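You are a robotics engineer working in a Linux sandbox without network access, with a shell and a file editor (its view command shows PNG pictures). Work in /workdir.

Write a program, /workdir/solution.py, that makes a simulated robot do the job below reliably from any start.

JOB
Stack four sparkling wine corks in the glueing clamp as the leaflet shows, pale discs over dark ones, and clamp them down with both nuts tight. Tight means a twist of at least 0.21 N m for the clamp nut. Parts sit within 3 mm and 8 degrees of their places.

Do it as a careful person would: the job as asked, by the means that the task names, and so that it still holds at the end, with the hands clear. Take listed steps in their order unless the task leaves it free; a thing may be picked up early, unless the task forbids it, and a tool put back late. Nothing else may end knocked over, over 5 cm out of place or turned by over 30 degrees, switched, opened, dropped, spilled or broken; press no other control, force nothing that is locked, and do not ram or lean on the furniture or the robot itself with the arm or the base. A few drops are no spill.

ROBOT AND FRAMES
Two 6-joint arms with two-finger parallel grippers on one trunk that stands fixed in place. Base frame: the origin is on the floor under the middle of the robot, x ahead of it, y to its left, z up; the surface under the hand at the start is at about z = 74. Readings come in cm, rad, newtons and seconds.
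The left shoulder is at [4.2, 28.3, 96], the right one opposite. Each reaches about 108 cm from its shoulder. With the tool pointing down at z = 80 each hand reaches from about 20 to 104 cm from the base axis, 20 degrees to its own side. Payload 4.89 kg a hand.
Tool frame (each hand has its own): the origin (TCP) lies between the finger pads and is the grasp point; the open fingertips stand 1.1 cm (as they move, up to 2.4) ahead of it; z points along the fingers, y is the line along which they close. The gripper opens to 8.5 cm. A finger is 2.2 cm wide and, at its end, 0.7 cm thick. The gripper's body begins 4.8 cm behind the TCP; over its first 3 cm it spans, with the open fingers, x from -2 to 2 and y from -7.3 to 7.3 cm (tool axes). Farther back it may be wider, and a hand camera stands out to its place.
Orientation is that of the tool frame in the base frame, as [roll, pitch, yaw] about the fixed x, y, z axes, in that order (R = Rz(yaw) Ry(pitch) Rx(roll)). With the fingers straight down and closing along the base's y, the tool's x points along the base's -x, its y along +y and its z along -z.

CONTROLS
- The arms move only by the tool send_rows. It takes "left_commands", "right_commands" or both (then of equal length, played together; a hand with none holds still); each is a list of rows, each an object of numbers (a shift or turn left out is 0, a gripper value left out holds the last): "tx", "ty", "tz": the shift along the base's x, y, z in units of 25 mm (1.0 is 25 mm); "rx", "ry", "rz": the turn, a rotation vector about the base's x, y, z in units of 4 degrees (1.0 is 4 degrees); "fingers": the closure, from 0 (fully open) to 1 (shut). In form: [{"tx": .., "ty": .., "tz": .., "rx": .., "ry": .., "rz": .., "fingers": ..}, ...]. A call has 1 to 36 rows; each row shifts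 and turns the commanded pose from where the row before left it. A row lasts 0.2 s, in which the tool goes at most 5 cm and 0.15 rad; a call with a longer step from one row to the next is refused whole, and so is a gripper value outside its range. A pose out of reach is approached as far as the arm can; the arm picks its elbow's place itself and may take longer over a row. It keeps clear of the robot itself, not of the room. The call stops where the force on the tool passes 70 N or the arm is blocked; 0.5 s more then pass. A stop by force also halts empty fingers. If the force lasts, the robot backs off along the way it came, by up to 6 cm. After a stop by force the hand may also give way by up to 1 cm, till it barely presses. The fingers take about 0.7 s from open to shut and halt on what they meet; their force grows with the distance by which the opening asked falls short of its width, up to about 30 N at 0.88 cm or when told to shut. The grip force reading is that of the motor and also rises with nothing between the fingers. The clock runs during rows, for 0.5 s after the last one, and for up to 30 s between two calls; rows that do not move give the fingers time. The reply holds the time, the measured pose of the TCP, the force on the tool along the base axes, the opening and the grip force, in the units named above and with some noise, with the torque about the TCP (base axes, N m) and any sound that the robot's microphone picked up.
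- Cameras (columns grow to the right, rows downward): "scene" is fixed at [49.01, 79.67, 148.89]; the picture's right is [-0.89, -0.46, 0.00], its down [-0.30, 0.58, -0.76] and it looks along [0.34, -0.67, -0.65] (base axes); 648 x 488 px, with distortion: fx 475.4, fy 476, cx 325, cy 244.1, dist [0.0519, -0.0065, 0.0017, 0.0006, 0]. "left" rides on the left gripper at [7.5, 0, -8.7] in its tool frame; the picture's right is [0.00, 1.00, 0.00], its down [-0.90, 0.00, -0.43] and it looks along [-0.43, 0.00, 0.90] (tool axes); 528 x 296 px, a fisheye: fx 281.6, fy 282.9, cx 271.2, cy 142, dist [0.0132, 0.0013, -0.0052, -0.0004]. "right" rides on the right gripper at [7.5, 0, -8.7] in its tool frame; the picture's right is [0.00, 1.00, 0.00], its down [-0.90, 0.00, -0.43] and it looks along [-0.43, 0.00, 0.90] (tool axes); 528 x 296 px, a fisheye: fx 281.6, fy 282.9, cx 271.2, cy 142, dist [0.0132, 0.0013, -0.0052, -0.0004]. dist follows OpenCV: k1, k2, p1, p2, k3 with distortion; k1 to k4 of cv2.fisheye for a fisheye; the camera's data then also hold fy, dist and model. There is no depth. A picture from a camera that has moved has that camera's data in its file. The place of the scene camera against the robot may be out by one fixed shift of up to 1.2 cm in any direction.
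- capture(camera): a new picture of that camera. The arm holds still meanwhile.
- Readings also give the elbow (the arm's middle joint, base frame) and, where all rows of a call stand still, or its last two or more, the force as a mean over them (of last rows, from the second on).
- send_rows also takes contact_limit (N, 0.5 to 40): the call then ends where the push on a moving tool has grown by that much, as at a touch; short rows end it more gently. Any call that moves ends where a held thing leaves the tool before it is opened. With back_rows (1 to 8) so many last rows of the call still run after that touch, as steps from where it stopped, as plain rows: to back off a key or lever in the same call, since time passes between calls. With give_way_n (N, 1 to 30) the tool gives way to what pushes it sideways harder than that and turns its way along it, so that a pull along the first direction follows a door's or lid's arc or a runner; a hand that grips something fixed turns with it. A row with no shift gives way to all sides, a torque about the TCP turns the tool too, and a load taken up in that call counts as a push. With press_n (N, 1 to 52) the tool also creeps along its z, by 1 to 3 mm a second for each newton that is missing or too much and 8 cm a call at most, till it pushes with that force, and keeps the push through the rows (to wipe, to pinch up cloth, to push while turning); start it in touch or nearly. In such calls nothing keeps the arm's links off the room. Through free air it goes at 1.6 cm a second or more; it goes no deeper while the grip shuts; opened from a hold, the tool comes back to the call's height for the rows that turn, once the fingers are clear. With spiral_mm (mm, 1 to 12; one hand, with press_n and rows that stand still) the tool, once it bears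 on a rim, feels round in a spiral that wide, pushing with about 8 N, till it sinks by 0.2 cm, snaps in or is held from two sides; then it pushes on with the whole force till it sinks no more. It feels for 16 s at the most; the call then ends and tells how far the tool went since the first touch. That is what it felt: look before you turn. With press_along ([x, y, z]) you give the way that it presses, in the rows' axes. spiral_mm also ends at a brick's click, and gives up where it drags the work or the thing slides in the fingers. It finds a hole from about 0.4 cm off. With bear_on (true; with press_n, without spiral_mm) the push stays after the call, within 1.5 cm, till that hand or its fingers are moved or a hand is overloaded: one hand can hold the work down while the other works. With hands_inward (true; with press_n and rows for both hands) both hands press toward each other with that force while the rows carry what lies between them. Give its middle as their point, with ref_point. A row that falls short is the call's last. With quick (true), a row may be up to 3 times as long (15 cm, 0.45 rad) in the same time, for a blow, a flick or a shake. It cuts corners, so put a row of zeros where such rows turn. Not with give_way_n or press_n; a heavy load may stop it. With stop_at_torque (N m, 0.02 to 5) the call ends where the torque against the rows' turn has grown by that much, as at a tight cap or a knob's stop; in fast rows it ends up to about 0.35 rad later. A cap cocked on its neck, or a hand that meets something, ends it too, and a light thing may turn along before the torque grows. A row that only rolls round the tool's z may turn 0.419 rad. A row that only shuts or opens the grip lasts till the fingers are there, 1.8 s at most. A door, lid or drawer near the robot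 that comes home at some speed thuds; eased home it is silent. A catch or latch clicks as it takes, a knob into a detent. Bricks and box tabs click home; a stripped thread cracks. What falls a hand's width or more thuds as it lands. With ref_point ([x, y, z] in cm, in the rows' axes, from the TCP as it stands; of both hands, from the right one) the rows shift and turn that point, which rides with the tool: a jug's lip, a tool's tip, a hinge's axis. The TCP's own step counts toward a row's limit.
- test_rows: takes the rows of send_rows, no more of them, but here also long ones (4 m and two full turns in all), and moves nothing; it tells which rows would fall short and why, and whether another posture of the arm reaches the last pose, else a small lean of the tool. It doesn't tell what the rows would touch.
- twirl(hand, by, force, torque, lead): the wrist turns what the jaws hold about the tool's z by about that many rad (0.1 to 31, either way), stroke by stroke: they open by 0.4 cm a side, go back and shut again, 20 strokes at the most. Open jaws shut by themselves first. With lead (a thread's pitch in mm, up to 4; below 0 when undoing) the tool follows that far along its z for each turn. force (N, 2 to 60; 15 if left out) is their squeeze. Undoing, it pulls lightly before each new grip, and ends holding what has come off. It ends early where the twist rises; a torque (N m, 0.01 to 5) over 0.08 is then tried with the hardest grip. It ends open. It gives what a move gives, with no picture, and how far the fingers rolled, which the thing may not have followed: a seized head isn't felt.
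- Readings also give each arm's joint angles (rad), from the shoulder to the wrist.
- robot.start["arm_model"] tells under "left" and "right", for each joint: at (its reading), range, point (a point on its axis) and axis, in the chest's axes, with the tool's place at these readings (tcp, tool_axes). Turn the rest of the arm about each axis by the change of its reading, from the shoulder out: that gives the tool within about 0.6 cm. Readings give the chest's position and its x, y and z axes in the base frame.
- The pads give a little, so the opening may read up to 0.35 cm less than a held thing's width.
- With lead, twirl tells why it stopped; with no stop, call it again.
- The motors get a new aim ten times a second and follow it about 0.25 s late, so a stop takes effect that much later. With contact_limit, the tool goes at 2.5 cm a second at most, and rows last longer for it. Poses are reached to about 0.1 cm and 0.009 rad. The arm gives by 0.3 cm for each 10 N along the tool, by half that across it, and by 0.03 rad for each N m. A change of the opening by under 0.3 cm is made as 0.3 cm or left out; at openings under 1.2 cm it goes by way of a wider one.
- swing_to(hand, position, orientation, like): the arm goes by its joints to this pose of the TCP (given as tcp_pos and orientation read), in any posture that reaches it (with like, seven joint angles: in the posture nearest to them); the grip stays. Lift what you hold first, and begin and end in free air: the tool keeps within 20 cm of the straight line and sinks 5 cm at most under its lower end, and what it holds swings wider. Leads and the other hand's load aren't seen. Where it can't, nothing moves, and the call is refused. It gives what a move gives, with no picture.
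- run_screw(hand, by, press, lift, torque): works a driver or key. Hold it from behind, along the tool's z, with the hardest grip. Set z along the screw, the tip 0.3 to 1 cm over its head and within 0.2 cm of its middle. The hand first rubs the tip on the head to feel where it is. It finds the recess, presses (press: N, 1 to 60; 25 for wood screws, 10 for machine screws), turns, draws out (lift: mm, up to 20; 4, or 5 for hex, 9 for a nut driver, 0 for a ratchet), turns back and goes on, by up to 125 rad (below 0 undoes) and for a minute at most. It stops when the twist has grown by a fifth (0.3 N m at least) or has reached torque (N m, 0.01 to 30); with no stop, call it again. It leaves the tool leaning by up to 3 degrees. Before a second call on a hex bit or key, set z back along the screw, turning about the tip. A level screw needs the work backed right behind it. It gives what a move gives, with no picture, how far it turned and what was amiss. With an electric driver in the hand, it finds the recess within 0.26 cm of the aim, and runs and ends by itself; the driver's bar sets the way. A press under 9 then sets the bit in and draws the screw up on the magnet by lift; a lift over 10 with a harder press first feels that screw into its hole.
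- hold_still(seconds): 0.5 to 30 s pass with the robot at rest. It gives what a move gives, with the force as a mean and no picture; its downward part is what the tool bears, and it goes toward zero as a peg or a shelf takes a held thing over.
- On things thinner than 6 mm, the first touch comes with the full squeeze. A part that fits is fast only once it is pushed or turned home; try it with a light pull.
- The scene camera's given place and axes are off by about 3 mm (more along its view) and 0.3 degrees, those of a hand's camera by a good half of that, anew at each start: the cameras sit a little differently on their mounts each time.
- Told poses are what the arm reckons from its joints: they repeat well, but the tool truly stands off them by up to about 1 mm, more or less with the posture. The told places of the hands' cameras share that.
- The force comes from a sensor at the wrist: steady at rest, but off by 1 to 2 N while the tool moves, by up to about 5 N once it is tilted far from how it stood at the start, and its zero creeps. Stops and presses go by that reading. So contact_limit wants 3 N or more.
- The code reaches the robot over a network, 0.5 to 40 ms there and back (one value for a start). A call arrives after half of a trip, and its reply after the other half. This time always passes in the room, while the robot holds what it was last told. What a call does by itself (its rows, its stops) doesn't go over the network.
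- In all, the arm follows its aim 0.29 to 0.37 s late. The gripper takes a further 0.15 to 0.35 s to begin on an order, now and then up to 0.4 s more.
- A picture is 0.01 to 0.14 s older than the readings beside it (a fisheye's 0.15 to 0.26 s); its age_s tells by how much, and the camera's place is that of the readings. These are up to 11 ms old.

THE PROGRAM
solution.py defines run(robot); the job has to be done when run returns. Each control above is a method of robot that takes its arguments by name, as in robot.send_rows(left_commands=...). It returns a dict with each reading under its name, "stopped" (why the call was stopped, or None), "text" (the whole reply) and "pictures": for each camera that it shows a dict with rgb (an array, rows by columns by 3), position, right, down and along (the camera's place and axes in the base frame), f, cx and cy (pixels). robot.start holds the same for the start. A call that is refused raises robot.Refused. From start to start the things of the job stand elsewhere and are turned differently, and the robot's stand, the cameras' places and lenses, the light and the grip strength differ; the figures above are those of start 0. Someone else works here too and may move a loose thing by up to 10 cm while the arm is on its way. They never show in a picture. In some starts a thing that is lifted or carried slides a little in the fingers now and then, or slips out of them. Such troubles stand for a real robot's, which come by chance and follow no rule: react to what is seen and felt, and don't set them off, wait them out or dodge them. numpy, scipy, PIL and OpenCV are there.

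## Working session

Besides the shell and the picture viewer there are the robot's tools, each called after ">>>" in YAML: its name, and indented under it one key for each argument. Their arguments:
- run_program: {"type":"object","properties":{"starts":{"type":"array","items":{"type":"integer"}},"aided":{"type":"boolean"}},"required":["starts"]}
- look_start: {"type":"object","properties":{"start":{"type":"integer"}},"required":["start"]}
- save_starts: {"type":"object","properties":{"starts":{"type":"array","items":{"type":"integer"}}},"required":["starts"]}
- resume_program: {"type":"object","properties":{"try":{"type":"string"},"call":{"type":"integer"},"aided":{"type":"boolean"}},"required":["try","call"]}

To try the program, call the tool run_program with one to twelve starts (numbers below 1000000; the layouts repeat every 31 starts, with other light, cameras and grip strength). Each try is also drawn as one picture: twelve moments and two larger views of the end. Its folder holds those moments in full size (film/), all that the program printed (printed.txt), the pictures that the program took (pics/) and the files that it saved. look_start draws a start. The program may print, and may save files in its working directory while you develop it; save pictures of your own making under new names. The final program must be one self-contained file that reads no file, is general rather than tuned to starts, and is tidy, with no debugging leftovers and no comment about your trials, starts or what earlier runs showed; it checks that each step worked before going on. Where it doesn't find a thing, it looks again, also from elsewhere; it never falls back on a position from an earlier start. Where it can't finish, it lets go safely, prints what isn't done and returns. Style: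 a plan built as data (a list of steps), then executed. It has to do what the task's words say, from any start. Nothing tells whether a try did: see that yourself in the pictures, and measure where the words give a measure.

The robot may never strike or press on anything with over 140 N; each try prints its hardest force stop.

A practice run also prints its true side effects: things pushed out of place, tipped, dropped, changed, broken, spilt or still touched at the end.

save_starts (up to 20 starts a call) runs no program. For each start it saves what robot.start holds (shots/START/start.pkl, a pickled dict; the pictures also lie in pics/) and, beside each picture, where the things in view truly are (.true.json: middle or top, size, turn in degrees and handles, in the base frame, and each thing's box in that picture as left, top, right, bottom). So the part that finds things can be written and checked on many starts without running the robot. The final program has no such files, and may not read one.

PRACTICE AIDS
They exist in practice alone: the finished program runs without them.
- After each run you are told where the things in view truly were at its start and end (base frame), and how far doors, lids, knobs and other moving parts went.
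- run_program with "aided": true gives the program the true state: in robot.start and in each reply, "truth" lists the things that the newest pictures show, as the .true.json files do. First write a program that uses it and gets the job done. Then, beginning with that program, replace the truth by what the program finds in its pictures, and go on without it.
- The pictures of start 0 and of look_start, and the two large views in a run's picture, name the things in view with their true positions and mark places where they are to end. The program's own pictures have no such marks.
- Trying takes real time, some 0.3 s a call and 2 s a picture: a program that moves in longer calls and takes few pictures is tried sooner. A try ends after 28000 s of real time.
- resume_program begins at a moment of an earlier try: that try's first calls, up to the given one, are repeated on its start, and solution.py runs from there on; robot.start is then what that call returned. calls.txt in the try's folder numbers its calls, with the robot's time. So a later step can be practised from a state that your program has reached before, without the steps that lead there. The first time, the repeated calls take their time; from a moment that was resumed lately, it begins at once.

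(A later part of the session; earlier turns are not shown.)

```bash
cd /workdir && for s in 57 37; do echo == $s; n=$(grep -n "fallen onto" runs/029_start$s/log.txt | head -1 | cut -d: -f1); sed -n "$((n-24)),$((n+6))p" runs/029_start$s/log.txt | cut -c1-200; done
```

```text
== 57
  #299 shot 97 left look<slab_seen<slab_below<gauge
NOTE slab base 2 0.97 [84.51 12.22] 90.7 [-0.12  0.11]
  #300 t581.0 l feel<gauge<clear_off<install 14r contact_limit=6.0 [84.47, 17.81, 83.43] y90.9 l0.2 F[-0.6, -0.3, 0.2] g0.0 w5.52
  #301 t582.4 l grip<gauge<clear_off<install 1r  [84.48, 17.81, 83.42] y90.9 l0.2 F[-0.7, -0.2, 0.5] g0.0 w2.51
NOTE gauge 5.6 80.8 2.51
  #302 t583.8 l grip<release<back_out<clear_off 1r  [84.48, 17.81, 83.42] y90.9 l0.2 F[-0.7, 0.3, 0.5] g0.0 w5.52
  #303 t584.8 l lift<back_out<clear_off<install 2r  [84.41, 17.82, 88.32] y90.9 l0.2 F[-0.1, -0.4, 0.3] g0.1 w5.52
  #304 t586.0 l move<lift<back_out<clear_off 3r  [84.55, 17.82, 88.44] y90.9 l0.2 F[-0.9, -0.2, 0.5] g0.0 w5.52
  #305 t587.3 l move<travel<go<gauge 3r  [84.48, 20.48, 88.95] y90.9 l-0.3 F[-0.5, 0.0, 0.3] g0.0 w5.52
  #306 shot 98 left look<slab_seen<slab_below<gauge
NOTE slab base 2 0.96 [84.49 12.24] 90.73 [-0.13  0.13]
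  #307 t590.9 l feel<gauge<clear_off<install 15r contact_limit=6.0 [84.38, 20.71, 83.42] y90.9 l-0.2 F[-0.3, 0.3, 1.5] g0.0 w5.52
  #308 t592.3 l grip<gauge<clear_off<install 1r  [84.38, 20.7, 83.41] y90.9 l0.2 F[-0.7, 0.2, 1.6] g0.0 w2.51
NOTE gauge 8.4 80.8 2.51
  #309 t593.7 l grip<release<back_out<clear_off 1r  [84.38, 20.7, 83.41] y90.9 l0.2 F[-0.3, 0.2, 1.4] g0.0 w5.52
  #310 t594.7 l lift<back_out<clear_off<install 2r  [84.39, 20.68, 88.44] y90.9 l0.2 F[-0.8, 0.5, 0.4] g0.0 w5.52
  #311 t595.9 l move<lift<back_out<clear_off 3r  [84.36, 20.7, 88.33] y90.9 l0.2 F[-0.8, 0.7, 0.6] g0.0 w5.52
  #312 t597.9 l move<travel<go<gauge 7r  [84.73, 3.61, 88.93] y90.9 l-0.1 F[-0.7, 0.6, 0.9] g0.1 w5.52
  #313 shot 99 left look<slab_seen<slab_below<gauge
NOTE slab base 2 1.0 [84.41 12.1 ] 90.79 [-0.21 -0.01]
  #314 t604.4 l feel<gauge<clear_off<install 29r contact_limit=6.0 [84.55, 3.84, 77.97] y90.9 l-0.2 F[-1.6, 0.2, 0.2] g0.0 w5.52
  #315 t605.8 l grip<gauge<clear_off<install 1r  [84.5, 3.81, 77.98] y90.9 l-0.2 F[-3.6, 0.2, 0.5] g31.5 w3.84
NOTE gauge -8.4 75.4 3.84
  #316 t606.6 l grip<clear_off<install<perform 1r  [84.5, 3.81, 77.98] y90.9 l-0.2 F[-3.9, 0.2, 1.7] g32.4 w3.84
TROUBLE a part has fallen onto the clamp
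  #317 t607.8 l lift<let_go<recover<perform 4r  [84.62, 3.8, 86.4] y91.0 l-0.2 F[-1.0, 0.0, 0.9] g22.2 w0.0 STOP stopped in row 3 (left hand): the held thing left the tool; 
TROUBLE the part slipped out of the fingers
  #318 t608.8 l grip<release<let_go<recover 1r  [84.61, 3.8, 86.44] y91.0 l-0.3 F[-0.2, 0.3, 0.6] g0.1 w1.08
  #319 t609.8 l lift<let_go<recover<perform 2r  [84.61, 3.8, 91.3] y91.0 l-0.2 F[-0.6, 0.1, 0.3] g0.1 w1.08
  #320 t611.0 l move<lift<let_go<recover 3r  [84.58, 3.81, 91.48] y91.0 l-0.2 F[0.0, -0.3, 0.9] g0.0 w1.08
  #321 t614.6 l move<travel<go<survey 15r  [70.0, 46.04, 96.96] y0.0 l-0.2 F[-0.7, -0.5, 1.0] g0.1 w8.53
== 37
  #283 shot 84 left look<slab_seen<slab_below<gauge
NOTE slab base 2 0.97 [82.81  7.68] 84.48 [-0.12  0.11]
  #284 t550.3 l feel<gauge<clear_off<install 14r contact_limit=6.0 [83.38, 13.23, 83.39] y84.8 l-0.2 F[0.6, 0.4, 0.5] g0.1 w5.47
  #285 t551.8 l grip<gauge<clear_off<install 1r  [83.38, 13.22, 83.38] y84.8 l-0.2 F[0.8, 0.3, 0.7] g0.1 w2.48
NOTE gauge 5.6 80.8 2.48
  #286 t553.3 l grip<release<back_out<clear_off 1r  [83.38, 13.22, 83.38] y84.8 l-0.2 F[0.8, 0.2, 0.7] g0.2 w5.47
  #287 t554.4 l lift<back_out<clear_off<install 2r  [83.31, 13.26, 88.4] y84.8 l-0.2 F[1.0, 0.5, 0.0] g0.1 w5.47
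  #288 t555.7 l move<lift<back_out<clear_off 3r  [83.41, 13.18, 88.43] y84.8 l-0.2 F[0.9, 0.4, 0.5] g0.1 w5.47
  #289 t557.0 l move<travel<go<gauge 3r  [83.73, 15.93, 88.97] y84.3 l0.3 F[0.7, 0.3, 0.1] g0.0 w5.47
  #290 shot 85 left look<slab_seen<slab_below<gauge
NOTE slab base 2 0.96 [82.81  7.66] 84.49 [-0.12  0.08]
  #291 t560.8 l feel<gauge<clear_off<install 15r contact_limit=6.0 [83.59, 16.0, 83.36] y84.8 l-0.2 F[0.7, -0.1, 0.5] g0.0 w5.47
  #292 t562.3 l grip<gauge<clear_off<install 1r  [83.59, 16.0, 83.36] y84.8 l-0.2 F[0.5, 0.3, 0.4] g0.1 w2.48
NOTE gauge 8.4 80.8 2.48
  #293 t563.6 l grip<release<back_out<clear_off 1r  [83.59, 16.0, 83.35] y84.8 l-0.2 F[0.6, 0.3, 0.5] g0.1 w5.47
  #294 t564.7 l lift<back_out<clear_off<install 2r  [83.62, 16.01, 88.41] y84.8 l-0.2 F[1.0, -0.2, 0.5] g0.1 w5.47
  #295 t566.0 l move<lift<back_out<clear_off 3r  [83.62, 16.01, 88.4] y84.8 l-0.2 F[0.7, -0.2, 0.1] g0.1 w5.47
  #296 t568.1 l move<travel<go<gauge 7r  [82.05, -0.83, 88.97] y84.8 l0.2 F[0.7, 0.6, 0.6] g0.0 w5.47
  #297 shot 86 left look<slab_seen<slab_below<gauge
NOTE slab base 2 1.0 [82.86  7.63] 84.53 [-0.08  0.06]
  #298 t574.6 l feel<gauge<clear_off<install 29r contact_limit=6.0 [82.09, -0.73, 77.97] y84.8 l0.2 F[0.7, 0.6, 0.6] g0.2 w5.47
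  #299 t575.9 l grip<gauge<clear_off<install 1r  [82.09, -0.73, 77.96] y84.8 l0.2 F[1.3, 0.2, 1.1] g24.3 w3.84
NOTE gauge -8.4 75.4 3.84
  #300 t576.9 l grip<clear_off<install<perform 1r  [82.09, -0.73, 77.96] y84.8 l0.2 F[0.9, 0.7, 0.6] g24.5 w3.84
TROUBLE a part has fallen onto the clamp
  #301 t577.9 l lift<let_go<recover<perform 4r  [82.13, -0.72, 85.5] y84.8 l0.2 F[0.4, 0.4, 0.3] g1.6 w0.77 STOP stopped in row 3 (left hand): the held thing left the tool; 
TROUBLE the part slipped out of the fingers
  #302 t579.2 l grip<release<let_go<recover 1r  [82.12, -0.74, 85.57] y84.8 l0.2 F[0.8, 0.2, 0.0] g0.1 w1.89
  #303 t580.3 l lift<let_go<recover<perform 2r  [82.12, -0.75, 91.36] y84.8 l0.2 F[0.4, 0.6, 0.2] g0.1 w1.89
  #304 t581.6 l move<lift<let_go<recover 3r  [82.12, -0.75, 91.36] y84.8 l0.2 F[0.6, 0.4, 0.2] g0.2 w1.89
  #305 t585.3 l move<travel<go<survey 15r  [69.97, 46.04, 97.02] y-0.1 l0.1 F[0.8, -0.3, 0.3] g0.2 w8.52
```

```bash
cd /workdir && n=$(grep -n "#337 " runs/029_start54/log.txt | head -1 | cut -d: -f1); sed -n "$((n-12)),$((n+6))p" runs/029_start54/log.txt | cut -c1-230; echo; for d in runs/020_* runs/025_* runs/027_* runs/029_* runs/024_*; do grep -H "left the tool" $d/log.txt | grep -v "let_go" | cut -c1-200; done
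```

```text
  #329 t708.1 l move<travel<go<hover 18r  [80.91, 18.72, 84.48] y-32.7 l19.7 F[-0.8, 0.4, 0.0] g24.9 w3.03
  #330 shot 90 left look<slab_seen<slab_below<hover
NOTE slab base 2 1.0 [79.12 20.09] 147.25 [0.09 0.18]
  #331 t710.4 l feel<insert<install<perform 8r contact_limit=6.0 [81.05, 18.92, 81.76] y-32.2 l20.2 F[-1.5, 0.7, 5.0] g24.4 w3.03
NOTE short 0.3
  #332 t711.8 l grip<release<insert<install 1r  [81.05, 18.92, 81.78] y-32.2 l20.1 F[-1.1, -0.2, -0.1] g0.0 w4.15
  #333 t712.9 l move<rise<insert<install 3r  [81.06, 18.88, 84.47] y-32.2 l19.9 F[-0.3, 0.7, 0.1] g0.2 w4.15
STEP put a pale disc into cage 4 call 333
  #334 t716.2 l move<travel<go<take 13r  [75.44, -4.88, 82.68] y-80.2 l20.2 F[-0.1, 0.6, -0.2] g0.1 w4.15
  #335 shot 91 left look<part_below<take<take_
NOTE part pale disc 0.88 1.0 0.88 [-0.06  0.04]
  #336 t719.7 l feel<take<take_<fetch 14r contact_limit=6.0 [75.44, -4.79, 76.66] y-80.2 l20.2 F[-0.4, 0.3, 0.9] g0.2 w4.15
  #337 t721.2 l grip<hold<take<take_ 1r  [75.46, -4.78, 77.15] y-80.1 l20.2 F[-2.5, 1.4, 5.5] g15.1 w0.0 STOP stopped in row 1 (left hand): the force on the tool passed i
TROUBLE the fingers did not shut on the pale disc
  #338 t722.9 l grip<release<let_go<recover 1r  [75.5, -4.76, 77.21] y-80.2 l20.2 F[-1.0, 0.6, 1.4] g0.1 w1.09
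  #339 t724.3 l lift<let_go<recover<perform 4r  [75.34, -4.72, 91.47] y-80.2 l20.2 F[0.0, 0.6, 0.3] g0.2 w1.09
  #340 t725.5 l move<lift<let_go<recover 3r  [75.57, -4.77, 91.66] y-80.2 l20.2 F[-0.7, 0.3, 0.2] g0.0 w1.09
  #341 t729.3 l move<travel<go<survey 16r  [69.93, 46.04, 97.0] y0.1 l0.1 F[-0.5, 0.1, 0.1] g0.0 w8.53
  #342 shot 92 left look<survey<recover<perform

runs/020_start2/log.txt:  #96 t216.1 l work_in<install<perform<perform_ 3r press_n=8.0 press_along=[0.0, 0.0, -1.0] spiral_mm=3.5 [89.25, 23.07, 84.31] y-100.8 l-0.1 F[0.3, 0.7, 0.2] w0.0 STOP stopped
runs/020_start26/log.txt:  #404 t807.5 r move<take<fetch<install 4r  [92.71, -21.69, 83.51] y-89.8 l-9.8 F[-0.6, -0.2, -0.5] w0.0 STOP stopped in row 4 (right hand): the held thing left the tool;
runs/025_start10/log.txt:  #234 t520.4 r move<take<fetch<install 4r  [95.32, -11.04, 83.56] y20.0 l10.3 F[0.3, 0.7, 0.0] w0.0 STOP stopped in row 4 (right hand): the held thing left the tool;
runs/025_start11/log.txt:  #203 t448.6 r move<travel<go<hover 26r  [72.84, -19.9, 90.21] y-6.5 l-20.2 F[-0.8, -0.1, 0.1] w0.0 STOP stopped in row 11 (right hand): the held thing left the tool
runs/025_start5/log.txt:  #262 t559.4 l move<take<fetch<install 4r  [67.07, 13.9, 82.51] y83.2 l0.2 F[-0.9, -0.3, 0.0] w0.0 STOP stopped in row 4 (left hand): the held thing left the tool; 
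runs/027_start46/log.txt:  #201 t437.1 r move<take<fetch<install 4r  [93.99, -23.08, 83.35] y89.8 l0.1 F[-0.3, 0.5, -0.2] g28.5 w0.0 STOP stopped in row 4 (right hand): the held thing left the tool;
runs/027_start55/log.txt:  #60 t133.3 l slide<bring_within_reach<perform<perform_ 17r  [90.54, 20.5, 80.8] y-19.2 l0.7 F[0.2, 1.5, -0.5] g22.0 w0.76 STOP stopped in row 11 (right hand): the held thing
runs/027_start55/log.txt:  #60 t133.3 r slide<bring_within_reach<perform<perform_ 17r  [90.54, -5.06, 80.99] y1.3 l22.1 F[0.0, -0.2, -0.6] g17.9 w0.0 STOP stopped in row 11 (right hand): the held thin
runs/029_start33/log.txt:  #91 t216.8 l slide<bring_within_reach<perform<perform_ 20r  [90.87, 22.91, 80.73] y-43.8 l-0.2 F[0.7, 0.4, 0.2] g36.8 w0.76 STOP stopped in row 19 (right hand): the held thi
runs/029_start33/log.txt:  #91 t216.8 r slide<bring_within_reach<perform<perform_ 20r  [85.26, -2.94, 81.03] y-4.9 l30.0 F[1.1, 0.4, 0.6] g29.7 w0.0 STOP stopped in row 19 (right hand): the held thing
runs/029_start55/log.txt:  #60 t134.9 l slide<bring_within_reach<perform<perform_ 18r  [90.42, 20.57, 80.77] y-19.5 l0.3 F[1.0, 1.6, -1.5] g22.0 w0.76 STOP stopped in row 12 (right hand): the held thi
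runs/029_start55/log.txt:  #60 t134.9 r slide<bring_within_reach<perform<perform_ 18r  [90.31, -5.05, 81.13] y0.7 l22.1 F[-1.0, 0.2, -1.2] g17.7 w0.0 STOP stopped in row 12 (right hand): the held thin
runs/029_start55/log.txt:  #99 t219.6 l slide<bring_within_reach<perform<perform_ 12r  [88.53, 19.99, 80.68] y-15.4 l0.3 F[0.8, 2.0, -0.5] g21.7 w0.76 STOP stopped in row 11 (right hand): the held thi
runs/029_start55/log.txt:  #99 t219.6 r slide<bring_within_reach<perform<perform_ 12r  [87.18, -5.85, 81.07] y4.8 l22.3 F[0.1, -0.6, -1.1] g17.9 w0.0 STOP stopped in row 11 (right hand): the held thin
```

```bash
cd /workdir && grep -H -E "NOTE DROP|NOTE inspect" runs/029_*/log.txt | cut -c10-170 | awk '{k=$1; c[k]++; if (c[k]<=9) print}' | head -90
```

```text
start33/log.txt:NOTE inspect nut [84.14 24.86] -> nut [84.16 24.87 74.  ] 0 0.0 0.84
start33/log.txt:NOTE DROP body [94.09 38.67 84.93]
start33/log.txt:NOTE inspect body [93.08 35.11] -> body [93.15 35.09 74.  ] 0 0.0 0.86
start33/log.txt:NOTE DROP dark disc [ 80.18 -19.65  84.11]
start33/log.txt:NOTE inspect dark disc [ 82.9 -21.5] -> dark disc [ 82.94 -21.48  74.  ] 20 -15.89 0.79
start33/log.txt:NOTE inspect dark disc [ 82.87 -21.51] -> dark disc [ 82.89 -21.54  74.  ] 20 345.66 0.8
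start33/log.txt:NOTE inspect dark disc [ 82.89 -21.52] -> dark disc [ 82.95 -21.5   74.  ] 20 -9.8 0.79
start33/log.txt:NOTE inspect dark disc [ 82.86 -21.51] -> dark disc [ 82.89 -21.53  74.  ] 20 344.73 0.79
start33/log.txt:NOTE inspect dark disc [ 82.89 -21.51] -> dark disc [ 82.9  -21.55  74.  ] 20 345.94 0.8
start37/log.txt:NOTE DROP body [78.75 41.03 84.99]
start37/log.txt:NOTE inspect body [78.73 41.29] -> body [78.85 41.32 74.4 ] 90 80.08 0.65
start37/log.txt:NOTE inspect body [72.47 34.52] -> body [72.53 34.57 74.4 ] 0 0.0 0.77
start37/log.txt:NOTE inspect body [78.86 41.3 ] -> body [78.85 41.33 74.4 ] 90 82.87 0.67
start37/log.txt:NOTE inspect body [78.86 41.33] -> body [78.84 41.35 74.4 ] 90 82.65 0.67
start37/log.txt:NOTE inspect body [78.75 41.3 ] -> body [78.81 41.37 74.4 ] 90 83.93 0.65
start37/log.txt:NOTE inspect body [78.84 41.26] -> body [78.87 41.31 74.4 ] 90 79.94 0.66
start37/log.txt:NOTE inspect body [78.72 41.29] -> body [78.9  41.33 74.4 ] 90 80.01 0.67
start37/log.txt:NOTE inspect body [78.85 41.28] -> body [78.89 41.3  74.4 ] 90 79.95 0.66
start39/log.txt:NOTE DROP body [82.44  2.88 86.32]
start39/log.txt:NOTE inspect body [85.39  1.16] -> body [84.23  0.16 75.  ] 90 15.18 0.27
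start39/log.txt:NOTE inspect body [94.17 24.19] -> body [94.24 24.25 74.  ] 0 0.0 0.85
start39/log.txt:NOTE DROP dark disc [ 79.6  -12.61  83.76]
start39/log.txt:NOTE inspect dark disc [ 80.38 -14.94] -> dark disc [ 80.33 -14.95  74.  ] 20 7.31 0.76
start39/log.txt:NOTE inspect dark disc [ 80.42 -14.97] -> dark disc [ 80.32 -14.94  74.  ] 20 7.25 0.77
start39/log.txt:NOTE inspect dark disc [ 80.49 -15.  ] -> dark disc [ 80.34 -14.95  74.  ] 20 7.11 0.76
start39/log.txt:NOTE inspect dark disc [ 80.52 -14.98] -> dark disc [ 80.33 -14.93  74.  ] 20 7.69 0.75
start39/log.txt:NOTE inspect dark disc [ 80.38 -14.96] -> dark disc [ 80.32 -14.94  74.  ] 20 6.65 0.76
start49/log.txt:NOTE DROP body [70.74 36.55 84.7 ]
start51/log.txt:NOTE DROP body [80.76 43.07 84.43]
start51/log.txt:NOTE inspect body [77.64 41.67] -> body [77.74 41.77 74.4 ] 90 153.52 0.61
start51/log.txt:NOTE inspect body [92.  35.5] -> body [92.   35.59 74.  ] 0 0.0 0.84
start51/log.txt:NOTE DROP dark disc [82.17 16.5  84.46]
start51/log.txt:NOTE inspect dark disc [ 74.88 -48.81] -> dark disc [ 73.51 -48.44  74.  ] 38 267.89 0.31
start51/log.txt:NOTE inspect dark disc [94.58 33.77] -> dark disc [94.6  33.86 74.  ] 0 0.0 0.85
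start51/log.txt:NOTE DROP pad [83.5  -7.11 86.24]
start51/log.txt:NOTE inspect pad [ 85.54 -10.07] -> pad [ 85.9  -10.25  74.  ] 118 163.46 0.49
start51/log.txt:NOTE inspect pad [ 85.55 -10.15] -> pad [ 85.9  -10.21  74.  ] 118 164.33 0.49
start54/log.txt:NOTE DROP body [79.83 33.88 84.1 ]
start54/log.txt:NOTE inspect body [76.11 36.12] -> body [76.22 36.16 74.4 ] 0 0.0 0.74
start54/log.txt:NOTE DROP pale disc [71.19 -3.7  83.78]
start54/log.txt:NOTE inspect pale disc [75.37 -5.72] -> pale disc [75.18 -5.61 74.  ] 0 0.0 0.86
start54/log.txt:NOTE inspect pale disc [75.8  -5.79] -> pale disc [75.61 -5.7  74.  ] 0 0.0 0.84
start54/log.txt:NOTE inspect pale disc [74.61 -6.14] -> pale disc [74.7  -6.09 74.  ] 20 157.95 0.71
start54/log.txt:NOTE inspect pale disc [74.71 -6.13] -> pale disc [74.72 -6.1  74.  ] 0 0.0 0.85
start54/log.txt:NOTE inspect pale disc [74.58 -6.7 ] -> pale disc [74.59 -6.58 74.  ] 20 23.5 0.7
start54/log.txt:NOTE inspect pale disc [74.48 -6.53] -> pale disc [74.6  -6.61 74.  ] 20 46.92 0.7
start55/log.txt:NOTE DROP pale disc [ 72.43 -15.9   83.7 ]
start55/log.txt:NOTE inspect pale disc [ 72.34 -16.03] -> pale disc [ 72.4  -16.07  75.  ] 0 0.0 0.88
start55/log.txt:NOTE DROP pad [88.96  3.13 86.26]
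start55/log.txt:NOTE inspect pad [ 81.6  -17.63] -> pad [ 81.88 -17.78  75.  ] 118 240.63 0.21
start57/log.txt:NOTE DROP body [87.52 38.57 85.01]
start57/log.txt:NOTE inspect body [87.83 39.67] -> body [88.46 39.33 74.4 ] 90 103.22 0.4
start57/log.txt:NOTE inspect body [88.01 40.32] -> body [88.3  39.81 74.4 ] 90 102.37 0.36
start57/log.txt:NOTE inspect body [87.52 39.71] -> body [88.45 39.33 74.4 ] 90 103.93 0.38
start57/log.txt:NOTE inspect body [88.   40.35] -> body [88.33 39.29 74.4 ] 90 100.78 0.39
start57/log.txt:NOTE inspect body [87.67 39.67] -> body [88.45 39.3  74.4 ] 90 105.4 0.38
start57/log.txt:NOTE inspect body [87.86 40.34] -> body [88.39 39.36 74.4 ] 90 102.75 0.4
start57/log.txt:NOTE inspect body [87.85 39.68] -> body [88.41 39.28 74.4 ] 90 103.16 0.37
start57/log.txt:NOTE inspect body [88.34 39.87] -> body [88.31 39.32 74.4 ] 90 94.6 0.38
start58/log.txt:NOTE DROP body [71.3  35.98 84.99]
start58/log.txt:NOTE inspect body [70.97 35.7 ] -> body [71.01 35.68 74.4 ] 90 87.56 0.61
start58/log.txt:NOTE inspect body [89.5 43. ] -> body [89.49 42.91 74.  ] 0 -0.0 0.83
start58/log.txt:NOTE DROP pad [68.06 -3.25 84.55]
start58/log.txt:NOTE inspect pad [69.02 -1.87] -> pad [68.97 -1.38 75.2 ] 118 240.52 0.55
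start58/log.txt:NOTE inspect pad [ 70.29 -12.52] -> pad [ 70.18 -11.93  75.  ] 118 258.07 0.23
start58/log.txt:NOTE inspect pad [79.5 20.5] -> pad [79.5  20.46 74.  ] 0 0.0 0.76
start59/log.txt:NOTE DROP body [75.46 38.94 84.69]
start59/log.txt:NOTE inspect body [72.57 53.58] -> body [72.68 53.58 74.4 ] 90 167.8 0.68
start59/log.txt:NOTE inspect body [72.66 53.56] -> body [72.7  53.62 74.4 ] 90 167.72 0.65
start59/log.txt:NOTE inspect body [72.65 53.54] -> body [72.68 53.59 74.4 ] 90 167.98 0.66
start59/log.txt:NOTE inspect body [72.67 53.55] -> body [72.67 53.58 74.4 ] 90 167.89 0.67
start59/log.txt:NOTE inspect body [72.67 53.56] -> body [72.7  53.58 74.4 ] 90 167.63 0.65
start59/log.txt:NOTE inspect body [72.66 53.53] -> body [72.68 53.58 74.4 ] 90 167.32 0.65
start59/log.txt:NOTE inspect body [72.65 53.57] -> body [72.67 53.59 74.4 ] 90 167.79 0.65
start60/log.txt:NOTE DROP dark disc [78.05  1.9  83.52]
start60/log.txt:NOTE inspect dark disc [78.13  2.01] -> dark disc [78.2   1.97 74.  ] 20 93.96 0.75
start60/log.txt:NOTE inspect dark disc [74.5 10.5] -> dark disc [74.49 10.38 74.  ] 0 0.0 0.86
start60/log.txt:NOTE DROP pale disc [86.47 20.47 84.37]
start60/log.txt:NOTE inspect pale disc [ 75.75 -19.08] -> pale disc [ 75.77 -19.12  75.8 ] 0 0.0 0.34
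start60/log.txt:NOTE inspect pale disc [ 82.13 -18.32] -> pale disc [ 82.38 -18.35  75.8 ] 0 0.0 0.32
start60/log.txt:NOTE inspect pale disc [80.71 -7.15] -> pale disc [80.94 -7.32 75.8 ] 0 0.0 0.27
start60/log.txt:NOTE inspect pale disc [ 81.4  -12.78] -> pale disc [ 81.5  -12.78  75.8 ] 0 0.0 0.31
start60/log.txt:NOTE inspect pale disc [ 75.11 -13.29] -> pale disc [ 75.14 -13.58  75.8 ] 0 0.0 0.31
start61/log.txt:NOTE DROP dark disc [90.02 22.53 84.47]
```

```bash
cd /workdir && for d in 020_start26 025_start10 025_start11 025_start5 027_start46; do echo == $d; n=$(grep -n "left the tool" runs/$d/log.txt | head -1 | cut -d: -f1); head -$n runs/$d/log.txt | grep STEP | tail -1; sed -n "$((n-4)),$((n))p" runs/$d/log.txt | cut -c1-190; tail -n +$n runs/$d/log.txt | grep -E "inspect |TROUBLE|survey \[" | head -6 | cut -c1-150; done; grep -A12 -i "slip" runs/027_start46/calls.txt | head -5
```

```text
== 020_start26
STEP put a pad into cage 4 call 399
  #401 shot 123 right look<part_below<take<fetch
NOTE part pad 0.69 1.0 0.72 [-0.15 -0.2 ]
  #402 t804.8 r feel<take<fetch<install 15r contact_limit=6.0 [92.7, -21.7, 77.49] y-89.8 l-9.8 F[-0.3, -0.5, 0.0] w2.6
  #403 t806.0 r grip<hold<take<fetch 1r  [92.7, -21.7, 77.5] y-90.3 l-9.8 F[-0.1, -0.5, 0.1] w1.53
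  #404 t807.5 r move<take<fetch<install 4r  [92.71, -21.69, 83.51] y-89.8 l-9.8 F[-0.6, -0.2, -0.5] w0.0 STOP stopped in row 4 (right hand): the held thing left the tool;
TROUBLE the part slipped out of the fingers
TROUBLE the right hand did not arrive: it fell short
TROUBLE the right hand did not arrive: it fell short
TROUBLE the right hand did not arrive: it fell short
TROUBLE the right hand did not arrive: it fell short
== 025_start10
STEP put a pad into cage 3 call 228
  #231 shot 56 right look<part_below<take<fetch
NOTE part pad 0.78 1.0 0.87 [ 0.02 -0.04]
  #232 t518.0 r feel<take<fetch<install 15r contact_limit=6.0 [95.35, -11.03, 77.53] y20.0 l10.2 F[0.4, 0.8, 0.6] w2.52
  #233 t519.2 r grip<hold<take<fetch 1r  [95.35, -11.04, 77.55] y20.0 l10.2 F[0.4, 0.5, 0.6] w1.51
  #234 t520.4 r move<take<fetch<install 4r  [95.32, -11.04, 83.56] y20.0 l10.3 F[0.3, 0.7, 0.0] w0.0 STOP stopped in row 4 (right hand): the held thing left the tool;
TROUBLE the part slipped out of the fingers
  #254 t561.6 r move<travel<go<inspect 10r  [92.15, -9.24, 83.56] y-38.8 l14.8 F[0.6, 0.6, -0.2] w8.48
  #256 t564.0 r move<travel<go<inspect 9r  [93.52, -11.12, 81.1] y11.5 l15.4 F[0.2, 1.1, 0.3] w8.48
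  #258 t567.2 r move<travel<go<inspect 13r  [94.19, -13.33, 80.83] y86.0 l29.9 F[-0.4, 1.9, 1.2] w8.48
NOTE inspect pad [ 94.36 -11.  ] -> pad [ 94.57 -11.11  74.  ] 118 13.99 0.61
NOTE survey []
== 025_start11
STEP put a pad into cage 4 call 197
NOTE part pad 0.88 1.0 0.96 [ 0.04 -0.11]
  #200 t443.2 r feel<take<fetch<install 15r contact_limit=6.0 [74.94, -36.63, 77.62] y50.1 l-19.9 F[-0.8, -0.3, -0.5] w2.6
  #201 t444.5 r grip<hold<take<fetch 1r  [74.95, -36.64, 77.62] y49.6 l-19.9 F[-0.9, -0.1, -0.7] w1.52
  #202 t445.9 r move<take<fetch<install 4r  [74.9, -36.62, 83.68] y50.2 l-20.2 F[-0.8, 0.3, -1.1] w1.52
  #203 t448.6 r move<travel<go<hover 26r  [72.84, -19.9, 90.21] y-6.5 l-20.2 F[-0.8, -0.1, 0.1] w0.0 STOP stopped in row 11 (right hand): the held thing left the tool
TROUBLE the part slipped out of the fingers
  #222 t494.2 r move<travel<go<inspect 15r  [72.0, -25.98, 81.16] y-97.2 l-0.1 F[-0.3, -0.2, 0.5] w8.52
  #224 t498.1 r move<travel<go<inspect 16r  [72.65, -25.27, 81.19] y3.0 l-0.1 F[-0.4, -0.2, 0.5] w8.52
  #226 t502.0 r move<travel<go<inspect 16r  [71.97, -24.69, 81.16] y103.0 l0.1 F[-0.5, -0.4, -0.3] w8.52
NOTE inspect pad [ 72.07 -25.34] -> pad [ 71.96 -25.31  75.  ] 0 -0.23 0.72
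NOTE survey []
== 025_start5
STEP lay the bar on the pads call 250
  #259 shot 66 left look<slab_seen<slab_below<take
NOTE slab bar 2 1.0 [67.09 13.86] 82.89 [-0.14  0.02]
  #260 t556.9 l feel<take<fetch<install 14r contact_limit=6.0 [67.11, 13.8, 76.54] y83.1 l-0.3 F[0.0, 0.1, -0.1] w4.17
  #261 t558.1 l grip<hold<take<fetch 1r  [67.12, 13.8, 76.55] y83.1 l-0.3 F[0.6, -0.2, 0.2] w3.0
  #262 t559.4 l move<take<fetch<install 4r  [67.07, 13.9, 82.51] y83.2 l0.2 F[-0.9, -0.3, 0.0] w0.0 STOP stopped in row 4 (left hand): the held thing left the tool; 
TROUBLE the part slipped out of the fingers
NOTE survey []
== 027_start46
STEP put a pad into cage 4 call 196
  #198 shot 47 right look<part_below<take<fetch
NOTE part pad 0.81 1.0 0.77 [-0.17 -0.03]
  #199 t434.6 r feel<take<fetch<install 15r contact_limit=6.0 [93.97, -22.97, 77.41] y89.8 l0.0 F[-0.2, 0.4, 0.0] g0.0 w2.6
  #200 t435.9 r grip<hold<take<fetch 1r  [93.97, -22.97, 77.41] y89.8 l0.1 F[-0.1, 0.5, 0.3] g34.9 w1.52
  #201 t437.1 r move<take<fetch<install 4r  [93.99, -23.08, 83.35] y89.8 l0.1 F[-0.3, 0.5, -0.2] g28.5 w0.0 STOP stopped in row 4 (right hand): the held thing left the tool;
TROUBLE the part slipped out of the fingers
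  #221 t479.8 r move<travel<go<inspect 15r  [93.67, -23.65, 80.17] y-96.4 l0.1 F[-0.1, 0.5, -0.1] g0.0 w8.51
  #223 t483.8 r move<travel<go<inspect 16r  [94.46, -22.88, 80.23] y3.8 l0.0 F[-0.1, 0.1, -0.2] g0.1 w8.51
  #225 t487.7 r move<travel<go<inspect 16r  [93.57, -22.41, 80.07] y103.6 l-0.2 F[-0.1, 0.4, -0.2] g0.0 w8.51
NOTE inspect pad [ 93.79 -22.98] -> pad [ 93.84 -22.98  74.  ] 0 -28.84 0.79
NOTE survey []
```

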